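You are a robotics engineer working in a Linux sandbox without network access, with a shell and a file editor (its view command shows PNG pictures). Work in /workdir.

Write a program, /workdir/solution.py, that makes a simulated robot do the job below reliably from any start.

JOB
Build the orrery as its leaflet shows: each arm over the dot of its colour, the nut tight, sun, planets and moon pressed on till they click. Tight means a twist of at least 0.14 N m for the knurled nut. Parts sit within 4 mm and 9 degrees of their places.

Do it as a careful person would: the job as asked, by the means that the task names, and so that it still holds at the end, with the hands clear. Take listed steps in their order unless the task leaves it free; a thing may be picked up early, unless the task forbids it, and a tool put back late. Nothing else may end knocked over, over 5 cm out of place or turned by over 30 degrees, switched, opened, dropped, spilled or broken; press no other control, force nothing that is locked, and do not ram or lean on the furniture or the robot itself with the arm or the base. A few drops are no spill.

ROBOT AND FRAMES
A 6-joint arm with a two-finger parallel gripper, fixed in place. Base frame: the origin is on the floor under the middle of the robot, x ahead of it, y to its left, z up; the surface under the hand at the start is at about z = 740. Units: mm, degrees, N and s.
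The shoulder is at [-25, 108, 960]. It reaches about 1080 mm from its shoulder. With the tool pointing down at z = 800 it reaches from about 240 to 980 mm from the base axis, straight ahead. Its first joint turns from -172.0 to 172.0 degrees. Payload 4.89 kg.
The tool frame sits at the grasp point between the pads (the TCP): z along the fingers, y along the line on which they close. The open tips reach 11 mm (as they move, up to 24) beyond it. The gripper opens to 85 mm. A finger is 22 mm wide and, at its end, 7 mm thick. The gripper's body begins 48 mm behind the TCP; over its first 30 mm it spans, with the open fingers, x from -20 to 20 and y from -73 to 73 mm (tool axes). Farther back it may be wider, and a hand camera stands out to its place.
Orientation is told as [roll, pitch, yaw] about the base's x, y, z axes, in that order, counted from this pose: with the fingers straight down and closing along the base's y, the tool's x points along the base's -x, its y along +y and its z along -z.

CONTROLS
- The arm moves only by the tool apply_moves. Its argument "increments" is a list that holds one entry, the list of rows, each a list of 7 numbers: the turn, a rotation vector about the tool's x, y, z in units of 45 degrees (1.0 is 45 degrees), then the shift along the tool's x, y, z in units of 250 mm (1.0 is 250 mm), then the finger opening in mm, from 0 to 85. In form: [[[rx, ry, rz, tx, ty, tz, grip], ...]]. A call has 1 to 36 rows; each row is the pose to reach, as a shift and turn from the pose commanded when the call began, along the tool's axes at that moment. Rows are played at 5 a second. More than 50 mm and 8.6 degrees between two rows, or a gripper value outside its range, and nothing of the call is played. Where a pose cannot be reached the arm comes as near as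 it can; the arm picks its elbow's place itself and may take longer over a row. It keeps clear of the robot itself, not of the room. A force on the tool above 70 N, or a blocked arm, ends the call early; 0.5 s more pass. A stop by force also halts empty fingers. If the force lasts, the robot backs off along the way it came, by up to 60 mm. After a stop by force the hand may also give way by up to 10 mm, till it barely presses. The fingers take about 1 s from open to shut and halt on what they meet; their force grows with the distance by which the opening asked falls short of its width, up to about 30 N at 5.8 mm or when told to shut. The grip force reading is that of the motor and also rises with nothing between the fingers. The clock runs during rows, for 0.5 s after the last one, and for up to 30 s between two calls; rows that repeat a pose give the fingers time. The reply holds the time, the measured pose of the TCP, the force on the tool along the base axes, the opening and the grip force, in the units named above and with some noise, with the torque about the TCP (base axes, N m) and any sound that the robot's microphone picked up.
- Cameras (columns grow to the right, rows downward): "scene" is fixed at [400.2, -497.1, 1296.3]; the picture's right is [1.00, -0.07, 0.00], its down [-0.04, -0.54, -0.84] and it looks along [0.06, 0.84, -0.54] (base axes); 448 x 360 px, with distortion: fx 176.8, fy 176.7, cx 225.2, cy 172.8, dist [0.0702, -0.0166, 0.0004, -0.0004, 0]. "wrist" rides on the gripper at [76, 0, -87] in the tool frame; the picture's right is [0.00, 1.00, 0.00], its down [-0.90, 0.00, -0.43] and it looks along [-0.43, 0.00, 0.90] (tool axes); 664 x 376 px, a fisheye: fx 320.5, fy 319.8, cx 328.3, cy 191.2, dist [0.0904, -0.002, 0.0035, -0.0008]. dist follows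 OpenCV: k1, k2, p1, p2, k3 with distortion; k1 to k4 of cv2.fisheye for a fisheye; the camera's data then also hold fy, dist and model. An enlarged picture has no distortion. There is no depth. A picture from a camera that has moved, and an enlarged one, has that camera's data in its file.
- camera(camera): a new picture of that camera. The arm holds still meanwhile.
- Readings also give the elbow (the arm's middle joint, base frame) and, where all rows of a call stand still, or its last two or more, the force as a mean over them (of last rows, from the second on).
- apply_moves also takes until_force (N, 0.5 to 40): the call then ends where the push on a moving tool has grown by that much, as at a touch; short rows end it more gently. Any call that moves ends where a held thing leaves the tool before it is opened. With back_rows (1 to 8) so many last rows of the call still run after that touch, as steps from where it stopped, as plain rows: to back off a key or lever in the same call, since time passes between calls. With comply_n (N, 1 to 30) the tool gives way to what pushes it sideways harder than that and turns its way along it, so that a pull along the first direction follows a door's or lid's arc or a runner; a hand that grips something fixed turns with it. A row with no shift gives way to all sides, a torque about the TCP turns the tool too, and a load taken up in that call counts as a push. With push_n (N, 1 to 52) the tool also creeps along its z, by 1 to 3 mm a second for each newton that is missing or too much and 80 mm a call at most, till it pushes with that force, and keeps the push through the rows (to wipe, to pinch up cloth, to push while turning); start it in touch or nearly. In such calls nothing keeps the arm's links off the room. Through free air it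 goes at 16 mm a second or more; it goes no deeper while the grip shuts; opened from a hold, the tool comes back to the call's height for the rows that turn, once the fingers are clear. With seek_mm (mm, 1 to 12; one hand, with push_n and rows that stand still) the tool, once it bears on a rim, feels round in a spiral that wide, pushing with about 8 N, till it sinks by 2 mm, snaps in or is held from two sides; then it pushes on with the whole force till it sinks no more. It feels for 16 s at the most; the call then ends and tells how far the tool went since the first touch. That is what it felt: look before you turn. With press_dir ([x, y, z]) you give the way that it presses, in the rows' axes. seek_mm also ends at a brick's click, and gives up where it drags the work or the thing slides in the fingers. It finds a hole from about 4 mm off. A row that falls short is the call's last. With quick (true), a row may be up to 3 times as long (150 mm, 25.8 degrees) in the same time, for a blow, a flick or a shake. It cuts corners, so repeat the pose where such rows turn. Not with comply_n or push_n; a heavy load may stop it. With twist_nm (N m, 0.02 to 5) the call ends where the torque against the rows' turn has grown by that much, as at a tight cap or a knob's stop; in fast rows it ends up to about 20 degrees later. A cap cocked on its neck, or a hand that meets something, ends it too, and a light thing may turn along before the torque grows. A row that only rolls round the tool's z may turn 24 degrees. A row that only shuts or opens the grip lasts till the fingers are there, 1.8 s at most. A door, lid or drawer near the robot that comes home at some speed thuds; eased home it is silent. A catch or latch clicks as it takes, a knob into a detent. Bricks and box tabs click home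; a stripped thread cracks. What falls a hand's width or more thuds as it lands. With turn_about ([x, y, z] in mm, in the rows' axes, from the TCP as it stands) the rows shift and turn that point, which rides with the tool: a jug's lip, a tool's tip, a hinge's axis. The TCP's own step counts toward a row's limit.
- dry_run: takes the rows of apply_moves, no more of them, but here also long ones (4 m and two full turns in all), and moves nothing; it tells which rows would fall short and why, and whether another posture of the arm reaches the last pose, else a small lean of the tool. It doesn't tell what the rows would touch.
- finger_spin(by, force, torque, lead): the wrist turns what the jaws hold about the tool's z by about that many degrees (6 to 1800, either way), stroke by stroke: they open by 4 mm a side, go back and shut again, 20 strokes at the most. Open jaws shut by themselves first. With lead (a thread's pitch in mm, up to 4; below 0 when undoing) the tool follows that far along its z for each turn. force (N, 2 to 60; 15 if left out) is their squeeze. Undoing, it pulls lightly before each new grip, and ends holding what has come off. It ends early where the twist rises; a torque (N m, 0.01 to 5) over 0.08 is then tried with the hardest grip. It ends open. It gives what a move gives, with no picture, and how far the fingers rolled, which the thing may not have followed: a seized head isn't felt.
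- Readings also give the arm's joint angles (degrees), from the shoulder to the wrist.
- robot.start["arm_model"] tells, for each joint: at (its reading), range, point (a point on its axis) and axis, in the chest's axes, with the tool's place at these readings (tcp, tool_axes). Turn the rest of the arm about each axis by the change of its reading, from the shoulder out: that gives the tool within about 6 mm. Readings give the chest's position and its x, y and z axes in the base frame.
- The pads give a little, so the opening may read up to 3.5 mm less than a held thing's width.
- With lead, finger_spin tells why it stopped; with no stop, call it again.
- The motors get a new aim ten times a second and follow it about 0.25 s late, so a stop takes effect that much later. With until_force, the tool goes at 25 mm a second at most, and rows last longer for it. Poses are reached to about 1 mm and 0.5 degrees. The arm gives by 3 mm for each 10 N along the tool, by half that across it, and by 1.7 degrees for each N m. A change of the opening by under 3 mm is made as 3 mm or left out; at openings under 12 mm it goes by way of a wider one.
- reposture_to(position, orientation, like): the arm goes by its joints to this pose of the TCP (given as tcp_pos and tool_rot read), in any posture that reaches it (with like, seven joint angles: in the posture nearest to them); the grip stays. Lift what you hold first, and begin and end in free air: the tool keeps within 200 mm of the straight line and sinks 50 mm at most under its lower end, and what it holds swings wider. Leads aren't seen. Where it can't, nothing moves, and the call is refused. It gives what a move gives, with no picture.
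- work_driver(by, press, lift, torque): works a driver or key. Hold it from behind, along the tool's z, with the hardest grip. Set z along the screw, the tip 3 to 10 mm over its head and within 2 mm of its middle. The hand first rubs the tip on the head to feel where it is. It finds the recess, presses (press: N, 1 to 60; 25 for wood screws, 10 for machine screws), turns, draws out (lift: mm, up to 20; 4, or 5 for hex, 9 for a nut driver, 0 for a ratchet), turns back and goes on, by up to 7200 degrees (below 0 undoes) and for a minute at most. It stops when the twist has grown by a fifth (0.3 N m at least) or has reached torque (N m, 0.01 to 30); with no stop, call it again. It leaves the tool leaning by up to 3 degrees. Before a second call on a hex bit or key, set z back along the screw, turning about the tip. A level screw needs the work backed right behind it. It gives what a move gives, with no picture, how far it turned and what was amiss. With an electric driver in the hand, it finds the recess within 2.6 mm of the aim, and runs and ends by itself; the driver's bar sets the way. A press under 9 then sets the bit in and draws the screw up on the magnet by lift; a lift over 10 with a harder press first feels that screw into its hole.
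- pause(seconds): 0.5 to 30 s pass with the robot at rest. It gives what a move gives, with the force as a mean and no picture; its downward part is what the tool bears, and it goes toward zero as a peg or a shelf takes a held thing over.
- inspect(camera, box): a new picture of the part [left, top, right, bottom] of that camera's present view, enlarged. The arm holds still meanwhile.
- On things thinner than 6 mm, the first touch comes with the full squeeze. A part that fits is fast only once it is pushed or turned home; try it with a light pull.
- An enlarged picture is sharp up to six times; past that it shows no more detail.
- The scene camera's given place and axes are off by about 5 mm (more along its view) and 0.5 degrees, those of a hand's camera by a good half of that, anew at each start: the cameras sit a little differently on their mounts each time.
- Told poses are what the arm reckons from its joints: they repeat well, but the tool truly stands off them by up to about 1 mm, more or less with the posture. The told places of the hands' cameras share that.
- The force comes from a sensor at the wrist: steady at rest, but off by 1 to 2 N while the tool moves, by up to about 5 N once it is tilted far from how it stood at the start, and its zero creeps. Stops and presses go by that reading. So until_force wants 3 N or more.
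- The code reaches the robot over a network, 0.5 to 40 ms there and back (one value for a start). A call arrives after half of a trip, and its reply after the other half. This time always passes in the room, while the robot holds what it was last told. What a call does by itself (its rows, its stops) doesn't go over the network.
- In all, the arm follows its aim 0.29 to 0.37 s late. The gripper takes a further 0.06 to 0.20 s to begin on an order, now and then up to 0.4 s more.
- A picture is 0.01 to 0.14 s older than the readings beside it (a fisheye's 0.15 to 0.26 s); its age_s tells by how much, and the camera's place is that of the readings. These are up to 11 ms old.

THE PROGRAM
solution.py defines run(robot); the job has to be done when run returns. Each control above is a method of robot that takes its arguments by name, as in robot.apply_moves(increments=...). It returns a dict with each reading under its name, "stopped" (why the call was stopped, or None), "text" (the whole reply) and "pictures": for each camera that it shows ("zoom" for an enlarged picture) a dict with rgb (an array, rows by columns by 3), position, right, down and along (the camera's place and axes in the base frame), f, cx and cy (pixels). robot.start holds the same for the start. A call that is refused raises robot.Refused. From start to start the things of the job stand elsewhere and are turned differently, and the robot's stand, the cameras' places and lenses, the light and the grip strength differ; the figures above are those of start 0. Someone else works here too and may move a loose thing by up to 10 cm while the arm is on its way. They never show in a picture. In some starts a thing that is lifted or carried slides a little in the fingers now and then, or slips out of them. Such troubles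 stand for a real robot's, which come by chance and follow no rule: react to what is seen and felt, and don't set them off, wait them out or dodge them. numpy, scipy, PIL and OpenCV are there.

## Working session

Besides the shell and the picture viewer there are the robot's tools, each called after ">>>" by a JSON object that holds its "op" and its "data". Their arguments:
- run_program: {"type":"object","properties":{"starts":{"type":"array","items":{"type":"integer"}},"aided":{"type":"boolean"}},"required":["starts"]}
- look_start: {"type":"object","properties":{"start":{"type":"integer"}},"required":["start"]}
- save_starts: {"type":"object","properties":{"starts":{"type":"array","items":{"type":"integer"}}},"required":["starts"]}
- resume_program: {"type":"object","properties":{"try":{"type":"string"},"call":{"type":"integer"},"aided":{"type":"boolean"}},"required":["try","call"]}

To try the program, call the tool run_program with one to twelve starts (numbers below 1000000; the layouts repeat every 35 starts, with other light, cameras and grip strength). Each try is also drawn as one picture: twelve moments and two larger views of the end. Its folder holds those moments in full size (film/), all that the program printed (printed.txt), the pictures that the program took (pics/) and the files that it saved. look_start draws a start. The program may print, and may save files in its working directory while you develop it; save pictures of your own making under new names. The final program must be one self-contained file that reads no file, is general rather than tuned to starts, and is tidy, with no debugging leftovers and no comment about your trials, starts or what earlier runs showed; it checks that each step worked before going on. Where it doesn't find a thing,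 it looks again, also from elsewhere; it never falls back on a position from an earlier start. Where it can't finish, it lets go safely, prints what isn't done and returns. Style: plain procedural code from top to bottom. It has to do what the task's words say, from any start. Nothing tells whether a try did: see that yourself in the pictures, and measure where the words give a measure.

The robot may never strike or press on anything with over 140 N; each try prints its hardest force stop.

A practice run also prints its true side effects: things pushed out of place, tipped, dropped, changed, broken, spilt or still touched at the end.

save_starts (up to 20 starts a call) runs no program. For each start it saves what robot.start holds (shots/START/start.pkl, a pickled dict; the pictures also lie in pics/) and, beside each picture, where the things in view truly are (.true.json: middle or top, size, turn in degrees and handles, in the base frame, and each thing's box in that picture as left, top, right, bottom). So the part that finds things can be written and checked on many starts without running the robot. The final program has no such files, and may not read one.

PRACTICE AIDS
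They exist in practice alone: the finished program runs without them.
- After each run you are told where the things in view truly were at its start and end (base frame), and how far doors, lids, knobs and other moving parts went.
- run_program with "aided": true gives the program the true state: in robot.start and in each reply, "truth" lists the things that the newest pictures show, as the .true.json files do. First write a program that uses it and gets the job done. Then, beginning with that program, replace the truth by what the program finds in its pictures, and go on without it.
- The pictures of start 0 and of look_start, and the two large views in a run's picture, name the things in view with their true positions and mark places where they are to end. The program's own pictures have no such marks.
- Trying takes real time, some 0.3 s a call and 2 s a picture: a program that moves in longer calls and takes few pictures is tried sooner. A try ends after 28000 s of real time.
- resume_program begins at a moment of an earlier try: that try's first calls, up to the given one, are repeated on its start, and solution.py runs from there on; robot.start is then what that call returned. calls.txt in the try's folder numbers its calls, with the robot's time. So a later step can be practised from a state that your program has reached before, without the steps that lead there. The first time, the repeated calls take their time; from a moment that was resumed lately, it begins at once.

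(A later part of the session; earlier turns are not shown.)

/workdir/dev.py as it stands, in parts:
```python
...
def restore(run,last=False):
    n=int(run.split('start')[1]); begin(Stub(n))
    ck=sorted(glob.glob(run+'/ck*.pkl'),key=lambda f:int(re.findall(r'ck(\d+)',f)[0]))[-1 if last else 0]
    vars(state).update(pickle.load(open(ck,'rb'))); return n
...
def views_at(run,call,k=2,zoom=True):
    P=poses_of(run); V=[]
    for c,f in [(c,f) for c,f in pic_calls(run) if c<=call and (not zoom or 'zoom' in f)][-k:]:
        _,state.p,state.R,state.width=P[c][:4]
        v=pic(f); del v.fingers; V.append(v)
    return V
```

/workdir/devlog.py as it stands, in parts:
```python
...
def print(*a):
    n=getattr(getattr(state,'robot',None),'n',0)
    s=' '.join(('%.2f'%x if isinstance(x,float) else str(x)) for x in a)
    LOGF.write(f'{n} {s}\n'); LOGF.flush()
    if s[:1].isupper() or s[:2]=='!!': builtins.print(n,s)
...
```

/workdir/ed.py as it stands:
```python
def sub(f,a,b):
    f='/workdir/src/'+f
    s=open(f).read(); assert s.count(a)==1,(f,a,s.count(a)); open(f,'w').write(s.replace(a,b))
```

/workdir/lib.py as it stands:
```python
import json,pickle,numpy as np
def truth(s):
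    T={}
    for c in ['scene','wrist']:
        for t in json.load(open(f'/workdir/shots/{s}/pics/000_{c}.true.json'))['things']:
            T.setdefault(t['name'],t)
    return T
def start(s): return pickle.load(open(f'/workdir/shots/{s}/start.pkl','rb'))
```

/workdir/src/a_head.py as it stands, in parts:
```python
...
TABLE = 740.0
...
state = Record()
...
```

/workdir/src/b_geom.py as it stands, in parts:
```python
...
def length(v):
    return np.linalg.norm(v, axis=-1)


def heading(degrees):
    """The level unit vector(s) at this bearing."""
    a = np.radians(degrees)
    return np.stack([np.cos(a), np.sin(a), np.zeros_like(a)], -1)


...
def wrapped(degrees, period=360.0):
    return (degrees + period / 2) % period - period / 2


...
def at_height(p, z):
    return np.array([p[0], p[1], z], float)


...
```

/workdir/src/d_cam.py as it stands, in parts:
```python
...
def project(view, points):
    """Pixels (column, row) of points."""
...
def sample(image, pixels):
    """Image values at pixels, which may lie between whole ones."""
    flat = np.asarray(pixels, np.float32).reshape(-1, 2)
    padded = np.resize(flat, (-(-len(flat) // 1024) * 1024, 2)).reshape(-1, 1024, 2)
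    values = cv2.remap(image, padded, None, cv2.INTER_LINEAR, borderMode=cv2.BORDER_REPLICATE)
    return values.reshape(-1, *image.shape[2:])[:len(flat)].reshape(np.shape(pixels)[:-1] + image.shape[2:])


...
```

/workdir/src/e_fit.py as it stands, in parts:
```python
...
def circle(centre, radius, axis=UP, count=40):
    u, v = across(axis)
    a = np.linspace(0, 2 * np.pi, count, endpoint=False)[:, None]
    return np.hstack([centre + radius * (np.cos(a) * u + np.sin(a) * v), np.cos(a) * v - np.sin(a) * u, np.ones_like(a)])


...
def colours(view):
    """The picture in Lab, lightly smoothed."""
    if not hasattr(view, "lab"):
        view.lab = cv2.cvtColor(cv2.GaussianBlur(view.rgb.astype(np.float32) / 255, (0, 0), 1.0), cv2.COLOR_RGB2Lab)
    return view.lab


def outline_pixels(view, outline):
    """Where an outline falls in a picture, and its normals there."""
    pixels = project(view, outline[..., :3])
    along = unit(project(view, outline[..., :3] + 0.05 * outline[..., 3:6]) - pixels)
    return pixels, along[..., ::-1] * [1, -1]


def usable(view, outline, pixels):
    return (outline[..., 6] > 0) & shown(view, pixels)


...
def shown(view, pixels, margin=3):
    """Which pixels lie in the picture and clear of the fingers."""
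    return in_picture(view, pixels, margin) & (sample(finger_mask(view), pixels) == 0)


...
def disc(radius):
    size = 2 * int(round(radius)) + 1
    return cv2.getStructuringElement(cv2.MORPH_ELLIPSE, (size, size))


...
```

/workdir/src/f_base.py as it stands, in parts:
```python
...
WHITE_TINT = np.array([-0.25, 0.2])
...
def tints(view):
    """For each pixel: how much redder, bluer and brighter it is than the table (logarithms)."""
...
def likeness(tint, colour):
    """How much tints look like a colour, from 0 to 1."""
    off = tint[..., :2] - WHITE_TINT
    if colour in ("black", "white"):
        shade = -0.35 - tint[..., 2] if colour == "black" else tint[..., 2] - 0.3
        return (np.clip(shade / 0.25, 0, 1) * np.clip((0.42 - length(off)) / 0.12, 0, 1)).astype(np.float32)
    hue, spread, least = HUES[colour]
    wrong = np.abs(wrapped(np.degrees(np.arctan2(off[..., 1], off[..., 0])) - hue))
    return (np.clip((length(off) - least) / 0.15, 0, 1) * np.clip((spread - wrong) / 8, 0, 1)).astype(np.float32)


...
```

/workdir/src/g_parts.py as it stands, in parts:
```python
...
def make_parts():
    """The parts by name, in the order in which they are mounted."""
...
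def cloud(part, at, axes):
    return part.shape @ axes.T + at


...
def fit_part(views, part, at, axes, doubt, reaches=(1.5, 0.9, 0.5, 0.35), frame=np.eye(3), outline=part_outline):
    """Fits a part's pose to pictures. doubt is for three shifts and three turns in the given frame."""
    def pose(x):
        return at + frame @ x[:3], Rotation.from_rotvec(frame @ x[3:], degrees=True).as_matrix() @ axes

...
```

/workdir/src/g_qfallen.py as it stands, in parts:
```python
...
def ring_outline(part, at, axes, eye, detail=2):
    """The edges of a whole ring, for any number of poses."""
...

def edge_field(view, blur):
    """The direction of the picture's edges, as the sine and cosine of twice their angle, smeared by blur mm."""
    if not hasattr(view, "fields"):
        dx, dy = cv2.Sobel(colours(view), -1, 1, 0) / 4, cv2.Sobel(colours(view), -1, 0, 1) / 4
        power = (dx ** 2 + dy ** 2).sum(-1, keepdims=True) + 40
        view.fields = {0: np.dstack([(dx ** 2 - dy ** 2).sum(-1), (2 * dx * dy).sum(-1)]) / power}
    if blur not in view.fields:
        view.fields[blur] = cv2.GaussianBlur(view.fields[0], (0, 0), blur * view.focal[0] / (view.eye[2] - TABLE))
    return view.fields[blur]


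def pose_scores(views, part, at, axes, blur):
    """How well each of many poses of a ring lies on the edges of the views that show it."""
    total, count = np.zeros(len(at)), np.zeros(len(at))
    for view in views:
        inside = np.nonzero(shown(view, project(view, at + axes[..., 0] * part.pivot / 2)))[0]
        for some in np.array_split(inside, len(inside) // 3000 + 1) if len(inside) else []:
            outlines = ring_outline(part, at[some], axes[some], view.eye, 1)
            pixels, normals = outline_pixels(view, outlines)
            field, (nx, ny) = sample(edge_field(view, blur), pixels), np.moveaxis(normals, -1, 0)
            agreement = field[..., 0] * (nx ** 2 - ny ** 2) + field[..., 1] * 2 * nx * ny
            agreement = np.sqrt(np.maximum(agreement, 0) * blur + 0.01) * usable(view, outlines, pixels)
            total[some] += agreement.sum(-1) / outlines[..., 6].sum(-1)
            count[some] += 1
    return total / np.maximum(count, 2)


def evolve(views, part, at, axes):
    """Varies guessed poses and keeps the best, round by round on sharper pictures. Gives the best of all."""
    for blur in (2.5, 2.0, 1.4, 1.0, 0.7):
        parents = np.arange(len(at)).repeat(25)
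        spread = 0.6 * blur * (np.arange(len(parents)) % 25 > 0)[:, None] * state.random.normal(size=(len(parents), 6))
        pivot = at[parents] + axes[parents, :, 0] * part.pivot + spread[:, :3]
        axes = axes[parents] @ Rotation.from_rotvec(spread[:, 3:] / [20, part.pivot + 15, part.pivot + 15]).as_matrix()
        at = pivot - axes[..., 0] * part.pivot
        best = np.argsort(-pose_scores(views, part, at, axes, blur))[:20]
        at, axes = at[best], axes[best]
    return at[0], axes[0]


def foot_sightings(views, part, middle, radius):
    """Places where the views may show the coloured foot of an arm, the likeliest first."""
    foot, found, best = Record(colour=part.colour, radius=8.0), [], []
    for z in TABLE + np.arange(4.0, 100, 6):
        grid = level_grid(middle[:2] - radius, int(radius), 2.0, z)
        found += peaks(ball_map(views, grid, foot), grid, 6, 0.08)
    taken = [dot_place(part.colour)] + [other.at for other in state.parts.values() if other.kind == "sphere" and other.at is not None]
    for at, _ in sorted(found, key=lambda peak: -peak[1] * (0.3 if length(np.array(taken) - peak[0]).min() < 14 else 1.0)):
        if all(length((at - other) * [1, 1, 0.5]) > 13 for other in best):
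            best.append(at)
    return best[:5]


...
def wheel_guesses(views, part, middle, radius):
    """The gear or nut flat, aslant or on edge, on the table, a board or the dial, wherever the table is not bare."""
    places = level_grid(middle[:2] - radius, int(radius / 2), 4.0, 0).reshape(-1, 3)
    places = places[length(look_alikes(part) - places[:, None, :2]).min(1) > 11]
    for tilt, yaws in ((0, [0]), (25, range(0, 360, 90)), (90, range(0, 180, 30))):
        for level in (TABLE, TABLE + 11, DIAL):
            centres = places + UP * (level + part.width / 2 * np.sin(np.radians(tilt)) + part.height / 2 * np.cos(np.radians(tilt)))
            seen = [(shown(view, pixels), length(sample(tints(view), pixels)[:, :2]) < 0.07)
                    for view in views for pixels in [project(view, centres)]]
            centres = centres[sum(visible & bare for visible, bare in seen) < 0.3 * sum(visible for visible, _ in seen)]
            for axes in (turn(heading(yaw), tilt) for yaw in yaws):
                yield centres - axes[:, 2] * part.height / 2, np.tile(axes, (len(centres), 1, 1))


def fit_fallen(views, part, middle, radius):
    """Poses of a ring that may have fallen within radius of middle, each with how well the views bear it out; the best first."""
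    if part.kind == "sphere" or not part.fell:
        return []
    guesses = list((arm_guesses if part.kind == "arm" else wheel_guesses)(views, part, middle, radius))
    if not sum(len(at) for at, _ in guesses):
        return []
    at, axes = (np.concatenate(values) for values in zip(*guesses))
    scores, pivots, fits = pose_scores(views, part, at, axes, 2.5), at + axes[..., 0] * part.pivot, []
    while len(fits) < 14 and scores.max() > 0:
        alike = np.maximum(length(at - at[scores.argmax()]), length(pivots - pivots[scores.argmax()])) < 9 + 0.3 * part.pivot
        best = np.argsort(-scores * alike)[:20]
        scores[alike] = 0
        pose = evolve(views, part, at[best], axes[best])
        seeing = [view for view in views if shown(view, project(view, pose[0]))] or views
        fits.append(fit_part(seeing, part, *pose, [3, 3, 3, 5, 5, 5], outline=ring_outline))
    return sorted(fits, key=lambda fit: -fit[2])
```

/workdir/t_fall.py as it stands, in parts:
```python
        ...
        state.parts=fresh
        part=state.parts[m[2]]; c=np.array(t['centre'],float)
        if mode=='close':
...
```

View /tmp/m.png

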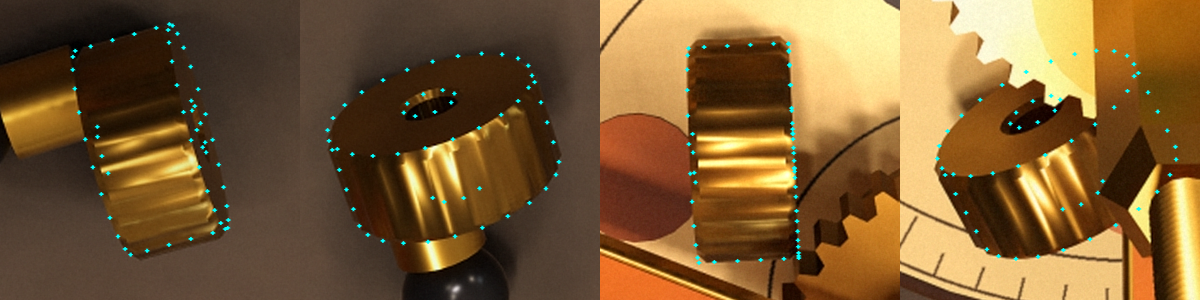

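```bash
cd /workdir && python - <<'E'
s=open('src/g_qfallen.py').read()
a=s.index('def edge_field('); b=s.index('def evolve')
s=s[:a]+'''def edge_field(view, blur):
    """For twelve directions, how clear an edge across that direction lies within about blur mm of each pixel."""
    if not hasattr(view, "fields"):
        dx, dy = cv2.Sobel(colours(view), -1, 1, 0) / 4, cv2.Sobel(colours(view), -1, 0, 1) / 4
        cos, sin = (dx ** 2 - dy ** 2).sum(-1), (2 * dx * dy).sum(-1)
        strength, direction = np.clip((np.hypot(cos, sin) ** 0.5 - 2) / 4, 0, 1), np.degrees(np.arctan2(sin, cos)) / 2
        view.fields = {0: [strength * np.clip(1.7 - np.abs(wrapped(direction - 15 * k, 180)) / 15, 0, 1) for k in range(12)]}
    if blur not in view.fields:
        size = blur * view.focal[0] / (view.eye[2] - TABLE)
        view.fields[blur] = np.array([cv2.GaussianBlur(cv2.dilate(one, disc(size)), (0, 0), size / 2) for one in view.fields[0]])
    return view.fields[blur]


def pose_scores(views, part, at, axes, blur):
    """How well each of many poses of a ring lies on the edges of the views that show it."""
    total, count = np.zeros(len(at)), np.zeros(len(at))
    for view in views:
        inside = np.nonzero(shown(view, project(view, at + axes[..., 0] * part.pivot / 2)))[0]
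        for some in np.array_split(inside, len(inside) // 3000 + 1) if len(inside) else []:
            outlines = ring_outline(part, at[some], axes[some], view.eye, 1)
            pixels, normals = outline_pixels(view, outlines)
            seen = usable(view, outlines, pixels)
            column, row = np.moveaxis((pixels * seen[..., None] + 0.5).astype(int), -1, 0)
            direction = (np.degrees(np.arctan2(normals[..., 1], normals[..., 0])) / 15).round().astype(int) % 12
            total[some] += np.where(seen, edge_field(view, blur)[direction, row, column], 0.3 * outlines[..., 6]).sum(-1) / outlines[..., 6].sum(-1)
            count[some] += 1
    return total / np.maximum(count, 2)


'''+s[b:]
s=s.replace('for blur in (2.5, 2.0, 1.4, 1.0, 0.7):','for blur in (2.0, 1.4, 1.0, 0.7, 0.5):').replace('spread = 0.6 * blur','spread = 0.8 * blur').replace('pose_scores(views, part, at, axes, 2.5)','pose_scores(views, part, at, axes, 2.0)')
s=s.replace('int(radius / 2), 4.0, 0)','int(radius / 1.5), 3.0, 0)').replace('range(0, 180, 30)','range(0, 180, 20)')
open('src/g_qfallen.py','w').write(s)
s=open('t_fall.py').read().replace("part=state.parts[m[2]];","part=state.parts[m[2]]; part.fell=True;")
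open('t_fall.py','w').write(s)
E
(python t_fall.py close 1 4 17 > /tmp/a.txt 2>&1 & python t_fall.py close 22 5 > /tmp/b.txt 2>&1; wait); cat /tmp/a.txt /tmp/b.txt; echo; (python t_fall.py wide 1 4 17 > /tmp/a.txt 2>&1 & python t_fall.py wide 22 5 > /tmp/b.txt 2>&1; wait); cat /tmp/a.txt /tmp/b.txt
```

```text
1 red arm true tilt 95 fit 94 err [ 1. -0. -1.] q [0.83 0.49 0.47] 12s
1 blue arm true tilt 144 fit 144 err [ 1. -0. -0.] q [0.55 0.38 0.37] 16s
1 black arm true tilt 22 fit 22 err [ 0. -0. -2.] q [0.7  0.39 0.39] 11s
1 nut true tilt 90 fit 90 err [ 1.  0. -0.] q [0.7  0.6  0.54] 6s
4 green arm true tilt 0 fit 0 err [-0.  1. -1.] q [0.75 0.47 0.42] 13s
4 black arm true tilt 0 fit 1 err [-0.  1. -1.] q [0.67 0.34 0.27] 13s
17 black arm true tilt 0 fit 1 err [-0. -0. -1.] q [0.59 0.36 0.34] 11s
17 nut true tilt 180 fit 3 err [-0.  1. -1.] q [0.63 0.63 0.6 ] 6s
22 blue arm true tilt 79 fit 79 err [ 1.  0. -0.] q [0.63 0.42 0.38] 17s
22 green arm true tilt 140 fit 139 err [1. 0. 0.] q [0.64 0.53 0.37] 12s
22 nut true tilt 180 fit 4 err [ 1.  0. -2.] q [0.62 0.62 0.62] 6s
5 blue arm true tilt 94 fit 94 err [-1.  1. -1.] q [0.66 0.41 0.37] 14s
5 black arm true tilt 0 fit 87 err [  2.  76. -34.] q [0.48 0.45 0.41] 12s
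5 nut true tilt 90 fit 90 err [-1. -1. -2.] q [0.66 0.66 0.41] 6s

1 red arm true tilt 95 fit 94 err [ 2.  0. -3.] q [0.73 0.39 0.34] 14s
1 blue arm true tilt 144 fit 144 err [ 0.  0. -1.] q [0.65 0.44 0.39] 17s
1 black arm true tilt 22 fit 23 err [ 0. -0. -2.] q [0.69 0.45 0.37] 14s
1 nut true tilt 90 fit 1 err [ -8. -65. -31.] q [0.75 0.64 0.58] 10s
4 green arm true tilt 0 fit 0 err [-0.  1. -3.] q [0.82 0.55 0.54] 12s
4 black arm true tilt 0 fit 38 err [195. -35.  89.] q [0.38 0.28 0.28] 12s
17 black arm true tilt 0 fit 36 err [ 240. -257.   62.] q [0.89 0.72 0.62] 12s
17 nut true tilt 180 fit 1 err [-0.  0. -1.] q [0.72 0.71 0.64] 8s
22 blue arm true tilt 79 fit 79 err [ 1.  0. -0.] q [0.68 0.41 0.33] 17s
22 green arm true tilt 140 fit 121 err [ 8. 35. 41.] q [0.44 0.44 0.43] 14s
22 nut true tilt 180 fit 5 err [ 2. -0. -2.] q [0.75 0.5  0.5 ] 11s
5 blue arm true tilt 94 fit 94 err [-1.  1. -1.] q [0.6  0.46 0.44] 17s
5 black arm true tilt 0 fit 14 err [-2.  1. -3.] q [0.47 0.46 0.45] 12s
5 nut true tilt 90 fit 89 err [-1. -1. -2.] q [0.67 0.58 0.57] 9s
```

```bash
cd /workdir && cat > t_x.py <<'E'
from dev import *
for run,calls,c,yaw,z in (('4',(161,165),[549,10],137,740),('17',(173,177),[726,339],125,740),('5',(177,181),[638,444],-141,763)):
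  run='runs/023_start'+run; restore(run); state.parts=make_parts(); part=state.parts['black arm']
  for call in calls:
    V=views_at(run,call); foot=at_height(c,z+4)+heading(yaw)*27
    pts=circle(foot,7.5,count=10)[:,:3]
    print(run[-2:],call,[np.median(sample(tints(v),project(v,pts)),0) for v in V],[bool(shown(v,project(v,foot))) for v in V],[round(float(length(f-foot))) for f in foot_sightings(V,part,foot+[20,10,0],200 if call==calls[0] else 70)])
E
python t_x.py | sed 's/np.float64//g; s/, dtype=float32//g; s/array//g'
```

```text
t4 161 [([-0.11,  0.14, -0.79]), ([-0.09,  0.13, -0.01])] [True, True] [191, 241, 184, 103, 63]
t4 165 [([-0.09,  0.13, -0.01]), ([-0.09,  0.13,  0.07])] [True, True] [9, 29, 54, 80]
17 173 [([-0.07,  0.12, -0.39]), ([-0.09,  0.1 ,  0.3 ])] [True, True] [72, 46, 97, 0, 231]
17 177 [([-0.09,  0.11, -0.3 ]), ([-0.06,  0.12, -0.41])] [True, True] [7, 66, 85, 91, 40]
t5 177 [([-0.09,  0.13, -0.43]), ([-0.1 ,  0.11, -0.05])] [True, True] [202, 192, 68, 11, 96]
t5 181 [([-0.08,  0.14, -0.21]), ([-0.04, -0.16, -0.3 ])] [True, True] [91, 63, 97, 101, 61]
```

```bash
cd /workdir && python - <<'E'
from ed import sub
sub('f_base.py','''    if colour in ("black", "white"):
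''','''    if colour == "glossy black":
        grey = np.clip((0.12 - length(tint[..., :2] - 0.55 * WHITE_TINT)) / 0.04, 0, 1) * (tint[..., 2] < 0.5)
        return np.maximum(grey.astype(np.float32), likeness(tint, "black"))
    if colour in ("black", "white"):
''')
sub('g_qfallen.py','Record(colour=part.colour, radius=8.0)','Record(colour=part.colour.replace("black", "glossy black"), radius=8.0)')
sub('g_qfallen.py','''        seeing = [view for view in views if shown(view, project(view, pose[0]))] or views
        fits.append(fit_part(seeing, part, *pose, [3, 3, 3, 5, 5, 5], outline=ring_outline))
''','''        seeing = [view for view in views if shown(view, project(view, cloud(part, *pose))).mean() > 0.6]
        fits.append(fit_part(seeing, part, *pose, [3, 3, 3, 5, 5, 5], outline=ring_outline) if len(seeing) > 1 else (*pose, 0.0))
''')
E
python t_x.py | sed 's/np.float64//g; s/, dtype=float32//g; s/array//g' | sed 's/.*True\]//'; python t_right.py 2>&1 | sed 's/np.float64//g' | head -8
```

```text
 [191, 241, 66, 92, 6]
 [15, 47, 72, 98, 22]
 [201, 27, 53, 79, 196]
 [66, 85, 91, 6, 40]
 [11, 94, 108, 68, 77]
 [41, 66, 92, 19, 63]
red arm 0.82 tilt 94 [647.57 615.34 752.96] 148 0.3s 0.5s ('cost 9.7', 12, 95, 'lean 4', array([0., 0., 1.]))
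blue arm 0.56 tilt 144 [709.4  344.74 780.25] 118 0.4s 0.5s ('cost 29.1', 12.0, 95, 'lean 19', array([-0.97,  0.26,  0.  ]))
black arm 0.71 tilt 22 [750.58 245.45 762.57] 2578 1.9s 4.5s ('cost 0.0', 12.0, 0, 'lean 0', array([-0., -1.,  0.]))
blue arm 0.64 tilt 94 [548.36 465.3  753.76] 178 0.5s 0.7s ('cost 3.7', 12.0, 12, 'lean 45', array([-1.,  0.,  0.]))
blue arm 0.62 tilt 79 [244.47 715.94 751.84] 666 1.0s 1.7s ('cost 5.9', 12.0, 0, 'lean 47', array([-0.97, -0.26,  0.  ]))
green arm 0.62 tilt 139 [421.35 586.16 761.35] 202 0.3s 0.5s ('cost 29.1', 26.0, 95, 'lean 6', array([-0.5 , -0.87,  0.  ]))
nut 0.67 tilt 90 [780.78 394.52 752.32] 346 0.1s 0.5s ('cost 9.9', 27.0, 30, 'lean 15', array([-0.5 , -0.87,  0.  ]))
nut 0.71 tilt 89 [769.39 279.17 775.74] 588 0.2s 0.8s ('cost 39.5', 27.0, 30, 'lean 16', array([-0., -1.,  0.]))
```

```bash
cd /workdir && grep -h "dial again" runs/022_*/log.txt runs/023_*/log.txt | awk '{print $5,$6,$7,$8,$9}' | tr -d '[]' | sort -n | awk '{printf "%s(%s %s %s) ",$1,$2,$3,$4}'
```

```text
0.64(0.1 0.2 0.) 0.65(-0.6 0.5 0.) 0.66(-0.2 0.3 0.1) 0.67(-0.1 -0. -0.1) 0.74(-0.3 0.5 -0.) 0.75(-0.2 0.1 0.) 0.76(-0.2 -0.3 -0.) 0.77(0.5 0.7 0.1) 0.78(-0.1 -0.1 0.1) 0.78(-0.5 0.3 -0.) 0.78(-0.5 0.3 -0.) 0.79(-0.3 0.4 0.1) 0.80(-0.1 -0.5 0.) 0.80(-0.1 0.4 0.) 0.80(-0.3 0.8 0.1) 0.80(-0.5 -0.6 0.) 0.80(0.4 0.3 0.) 0.81(0.3 0.2 0.) 0.82(0.2 -0.3 0.4) 0.82(0.4 -0.4 -0.) 0.82(-0. -0.1 0.) 0.82(-0.1 -0.4 0.) 0.82(-0.2 -0.3 -0.) 0.82(-0.2 0.1 -0.1) 0.83(0. -0.1 -0.) 0.83(0.1 -0.5 0.) 0.83(0.6 -0.2 -0.) 0.83(-0.1 -0.3 -0.) 0.83(-0.3 -0.1 0.) 0.84(0. 0.2 0.) 0.85(-0.1 -0.2 -0.) 0.85(-0.1 -0.4 0.5) 0.85(-0.1 0.2 -0.) 0.85(-0.3 -0.1 0.1) 0.85(-0.4 0.1 0.) 0.85(0.1 0.1 0.) 0.85(0.5 0.1 0.1) 0.86(0.2 0.2 -0.) 0.86(0.4 0. 0.1) 0.88(0.3 -0.2 0.) 0.88(0.4 -0.4 0.) 0.88(0.4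 0.1 0.1) 0.89(0.2 -0.1 0.) 0.90(-0.2 -0. 0.) 0.91(0.1 -0.1 -0.) 0.91(-0.3 -0.3 0.) 0.91(-0.3 0.1 -0.) 0.93(-0.1 -0.3 0.1) 
```

```bash
cd /workdir && ls && wc -l src/*.py && cat build.py && cat src/a_head.py src/b_geom.py src/c_arm.py
```

```text
base.pkl
build.py
cal1.py
collect.py
dev.py
devlog.py
ed.py
explore1.py
fake.py
fake2.py
lib.py
m1.py
m2.py
m3.py
m4.py
m5.py
m_drop.py
main.py
mh.py
mm.py
mont.py
mot.py
mount.pkl
pics
runs
shots
show.py
solution.py
src
start0
t_ball.py
t_base.py
t_cal.py
t_col.py
t_det.py
t_fall.py
t_fit.py
t_hex.py
t_map.py
t_one.py
t_pl.py
t_rank.py
t_reach.py
t_right.py
t_x.py
   39 src/a_head.py
   47 src/b_geom.py
  128 src/c_arm.py
   95 src/d_cam.py
  211 src/e_fit.py
  104 src/f_base.py
  236 src/g_parts.py
  132 src/g_qfallen.py
  138 src/h_map.py
   77 src/i_move.py
  213 src/j_find.py
  223 src/k_grip.py
  270 src/l_mount.py
   56 src/y_begin.py
 1969 total
"""build.py [final|main.py]: src/[a-y]_*.py (+ devlog) + main.py -> solution.py"""
import sys,glob
final=sys.argv[1:]==['final']
s=''.join(open(f).read() for f in sorted(glob.glob('src/[a-y]_*.py')))
if not final: s+=open('devlog.py').read()
s+=open(sys.argv[1] if sys.argv[1:] and not final else 'main.py').read()
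if final: s=''.join(l for l in s.splitlines(True) if not l.rstrip().endswith('#dbg'))
open('solution.py','w').write(s)
"""Builds the orrery: gear, six arms, nut, then sun, planets and moon.

Lengths are in mm and angles in degrees, in the robot's base frame. A pose of the tool is a
position p and a matrix R whose columns are the tool's axes.
"""
from functools import lru_cache
from types import SimpleNamespace as Record

import cv2
import numpy as np
from scipy import ndimage
from scipy.optimize import least_squares, linear_sum_assignment
from scipy.spatial.transform import Rotation

UP = np.array([0.0, 0.0, 1.0])
TOOL_DOWN = np.diag([-1.0, 1.0, -1.0])

TABLE = 740.0
DIAL, SEAT, HEX_TOP, PIN_TOP, THREAD_TOP = TABLE + np.array([23.0, 40.0, 125.0, 142.0, 145.0])
DOT_CIRCLE, DOT_RADIUS = 47.0, 8.5
HUB_RADIUS, HOLE_FLATS, BAR_HEIGHT, FOOT_RADIUS = 13.0, 12.4, 4.0, 10.5
SLEEVE, PIN_LENGTH = 9.6, 8.5

# The arms in the leaflet's order: how far out their posts stand, and how high they are.
ARMS = {"purple": (142.0, 92.0), "orange": (122.0, 80.0), "red": (102.0, 68.0),
        "blue": (84.5, 56.0), "green": (68.0, 43.0), "black": (52.0, 31.0)}
MOON_POST = 116.0
# The spheres: colour and radius of the ball.
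SPHERES = {"black planet": ("black", 7.0), "green planet": ("green", 10.0), "moon": ("white", 6.0),
           "blue planet": ("blue", 10.5), "red planet": ("red", 8.0), "orange planet": ("orange", 15.0),
           "purple planet": ("purple", 11.0), "sun": ("yellow", 18.0)}

state = Record()


class Trouble(Exception):
    """A step that did not work; the text says why."""


# ---------------------------------------------------------------- geometry

def unit(v):
    v = np.asarray(v, float)
    return v / np.maximum(np.linalg.norm(v, axis=-1, keepdims=True), 1e-12)


def length(v):
    return np.linalg.norm(v, axis=-1)


def heading(degrees):
    """The level unit vector(s) at this bearing."""
    a = np.radians(degrees)
    return np.stack([np.cos(a), np.sin(a), np.zeros_like(a)], -1)


def bearing(v):
    return np.degrees(np.arctan2(v[1], v[0]))


def wrapped(degrees, period=360.0):
    return (degrees + period / 2) % period - period / 2


def turn(axis, degrees):
    return Rotation.from_rotvec(unit(axis) * degrees, degrees=True).as_matrix()


def angle_between(a, b):
    return np.degrees(np.arccos(np.clip(unit(a) @ unit(b), -1, 1)))


def swing(a, b):
    """The smallest rotation that takes direction a to direction b."""
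    return turn(np.cross(a, b), angle_between(a, b))


def at_height(p, z):
    return np.array([p[0], p[1], z], float)


def tool_frame(yaw, lean=0.0):
    """Fingers down, the camera looking towards yaw; a positive lean takes the camera up over the tips."""
    return turn(UP, yaw) @ turn([0, 1, 0], lean) @ TOOL_DOWN


# ---------------------------------------------------------------- the arm

def read_arm_model(start):
    """Link lengths and joint ranges of the arm."""
    model = start["arm_model"]
    point = np.array(model["point"]) + start["chest position"]
    side = np.array(model["axis"][1])
    down = np.array(model["tool_axes"])[:, 2]
    wrist = point[6] + down * ((point[5] - point[6]) @ down)

    def flat(v):
        return length(v - side * (v @ side))

    return Record(origin=point[0], upper=flat(point[3] - point[1]), fore=flat(point[4] - point[3]),
                  knuckle=flat(wrist - point[4]), offset=(wrist - point[0]) @ side,
                  inset=(wrist - point[4]) @ side,
                  hand=length(np.array(model["tcp"]) + start["chest position"] - wrist),
                  ranges=np.array(model["range"])[[0, 1, 3, 4, 5, 6]])


def posture(p, R):
    """Joint angles for a pose, the slack left in reach, and points along the wrist and forearm."""
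    arm, z = state.arm, R[:, 2]
    wrist = p - arm.hand * z
    v = wrist - arm.origin
    pan = bearing(v) - np.degrees(np.arcsin(min(1.0, arm.offset / max(length(v[:2]), 1e-6))))
    out, side = heading(pan), heading(pan + 90)
    ahead = unit(np.cross(z, side))
    knuckle = wrist - arm.knuckle * ahead
    far, high = (knuckle - arm.origin) @ out, knuckle[2] - arm.origin[2]
    span = np.hypot(far, high)
    bend = np.arccos(np.clip((span ** 2 - arm.upper ** 2 - arm.fore ** 2) / (2 * arm.upper * arm.fore), -1, 1))
    lift = np.arctan2(far, high) - np.arctan2(arm.fore * np.sin(bend), arm.upper + arm.fore * np.cos(bend))
    pitch = np.degrees(lift + bend - np.arctan2(ahead @ out, ahead[2])) + 90
    roll = np.degrees(np.arctan2(np.cross(ahead, -R[:, 0]) @ z, -R[:, 0] @ ahead))
    joints = np.array([pan, np.degrees(lift), np.degrees(bend), pitch, angle_between(z, side), roll])
    elbow = arm.origin + arm.upper * (np.sin(lift) * out + np.cos(lift) * UP) + (arm.offset - arm.inset) * side
    return Record(joints=joints, slack=arm.upper + arm.fore - span, ahead=ahead,
                  chain=np.array([wrist, knuckle, knuckle - arm.inset * side, elbow]))


def pan_of(point):
    return bearing(point - state.arm.origin)


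def reachable(p, R, slack=6.0):
    pose = posture(p, R)
    low, high = state.arm.ranges.T
    margin = np.array([3, 3, 3, 3, 3, 2.5])
    clear_of_stand = length((p - state.arm.origin)[:2]) > np.interp(pan_of(p), [45, 75], [300, 375])
    return bool(pose.slack > slack and clear_of_stand and np.all(pose.joints > low + margin)
                and np.all(pose.joints < high - margin) and 18 < pose.joints[4] < 162)


def between(p0, R0, p1, R1, share):
    """A pose on the straight way between two poses, on which the last joint turns evenly."""
    p = p0 + (p1 - p0) * share
    R = turn(np.cross(R0[:, 2], R1[:, 2]), angle_between(R0[:, 2], R1[:, 2]) * share) @ R0
    roll = posture(p0, R0).joints[5] * (1 - share) + posture(p1, R1).joints[5] * share
    return p, turn(R[:, 2], roll - posture(p, R).joints[5]) @ R


def take_readings(reply, asked=None):
    """Notes a reply, and where the arm now aims: near the asked pose if it got there, else where it stands."""
    state.reply = reply
    state.p = np.array(reply["tcp_pos"], float)
    state.R = Rotation.from_euler("xyz", reply["tool_rot"], degrees=True).as_matrix() @ TOOL_DOWN
    state.width = reply["grip_width"]
    state.force = np.array(reply.get("mean force", reply["ft_force"]), float)
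    state.heard += str(reply.get("heard", ""))
    state.aim = state.p, state.R
    if asked is not None and length(asked[0] - state.p) < 1.6:
        slip = Rotation.from_matrix(state.R @ asked[1].T).as_rotvec()
        state.aim = asked[0] + 0.25 * (state.p - asked[0]), Rotation.from_rotvec(0.4 * slip).as_matrix() @ asked[1]
    return reply


def play(poses, **options):
    """Plays poses, one a row. Tells whether all of them were played."""
    p0, R0 = state.aim
    rows = [[*Rotation.from_matrix(R0.T @ R).as_rotvec(degrees=True) / 45, *R0.T @ (p - p0) / 250, state.grip]
            for p, R in poses]
    if "press_dir" in options:
        options["press_dir"] = (R0.T @ options["press_dir"]).tolist()
    reply = state.robot.apply_moves(increments=[np.array(rows).tolist()], **options)
    done = not reply["stopped"] and "out of reach" not in reply["text"]
    take_readings(reply, poses[-1] if done and "push_n" not in options and "comply_n" not in options else None)
    part = state.held
    if part and state.width < 6:
        part.at, part.fell, state.held = at_height(state.p, TABLE), True, None
        raise Trouble(f"the {part.name} is no longer in the fingers")
    return done


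def straight_way(p0, R0, p1, R1, step):
    """Poses on the way between two poses, both included, at most step mm and one row's turn apart."""
    count = max(1, int(np.ceil(length(p1 - p0) / step)))
    while True:
        poses = [between(p0, R0, p1, R1, i / count) for i in range(count + 1)]
        largest = np.degrees(max(Rotation.from_matrix(a[1].T @ b[1]).magnitude() for a, b in zip(poses, poses[1:])))
        if largest < 7.8:
            return poses
        count = int(count * largest / 7.8) + 1


def follow(poses, **options):
    """Plays any number of poses and comes to rest at the last. Tells whether it got there."""
    return all(play(poses[i:i + 34] + poses[i:i + 34][-1:] * 2, **options) for i in range(0, len(poses), 34))


def move(p, R=None, step=45.0, **options):
    return follow(straight_way(*state.aim, p, state.aim[1] if R is None else R, step)[1:], **options)


def stand(rows, **options):
    return play([state.aim] * rows, **options)


def set_grip(width):
    state.grip = float(np.clip(width, 0, 85))
    stand(2)


def tip_reach(width):
    """How far the fingertips stand out beyond the tool's point at this opening."""
    return np.sqrt(57.5 ** 2 - (width / 2 - 5.5) ** 2) - 33.0
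```

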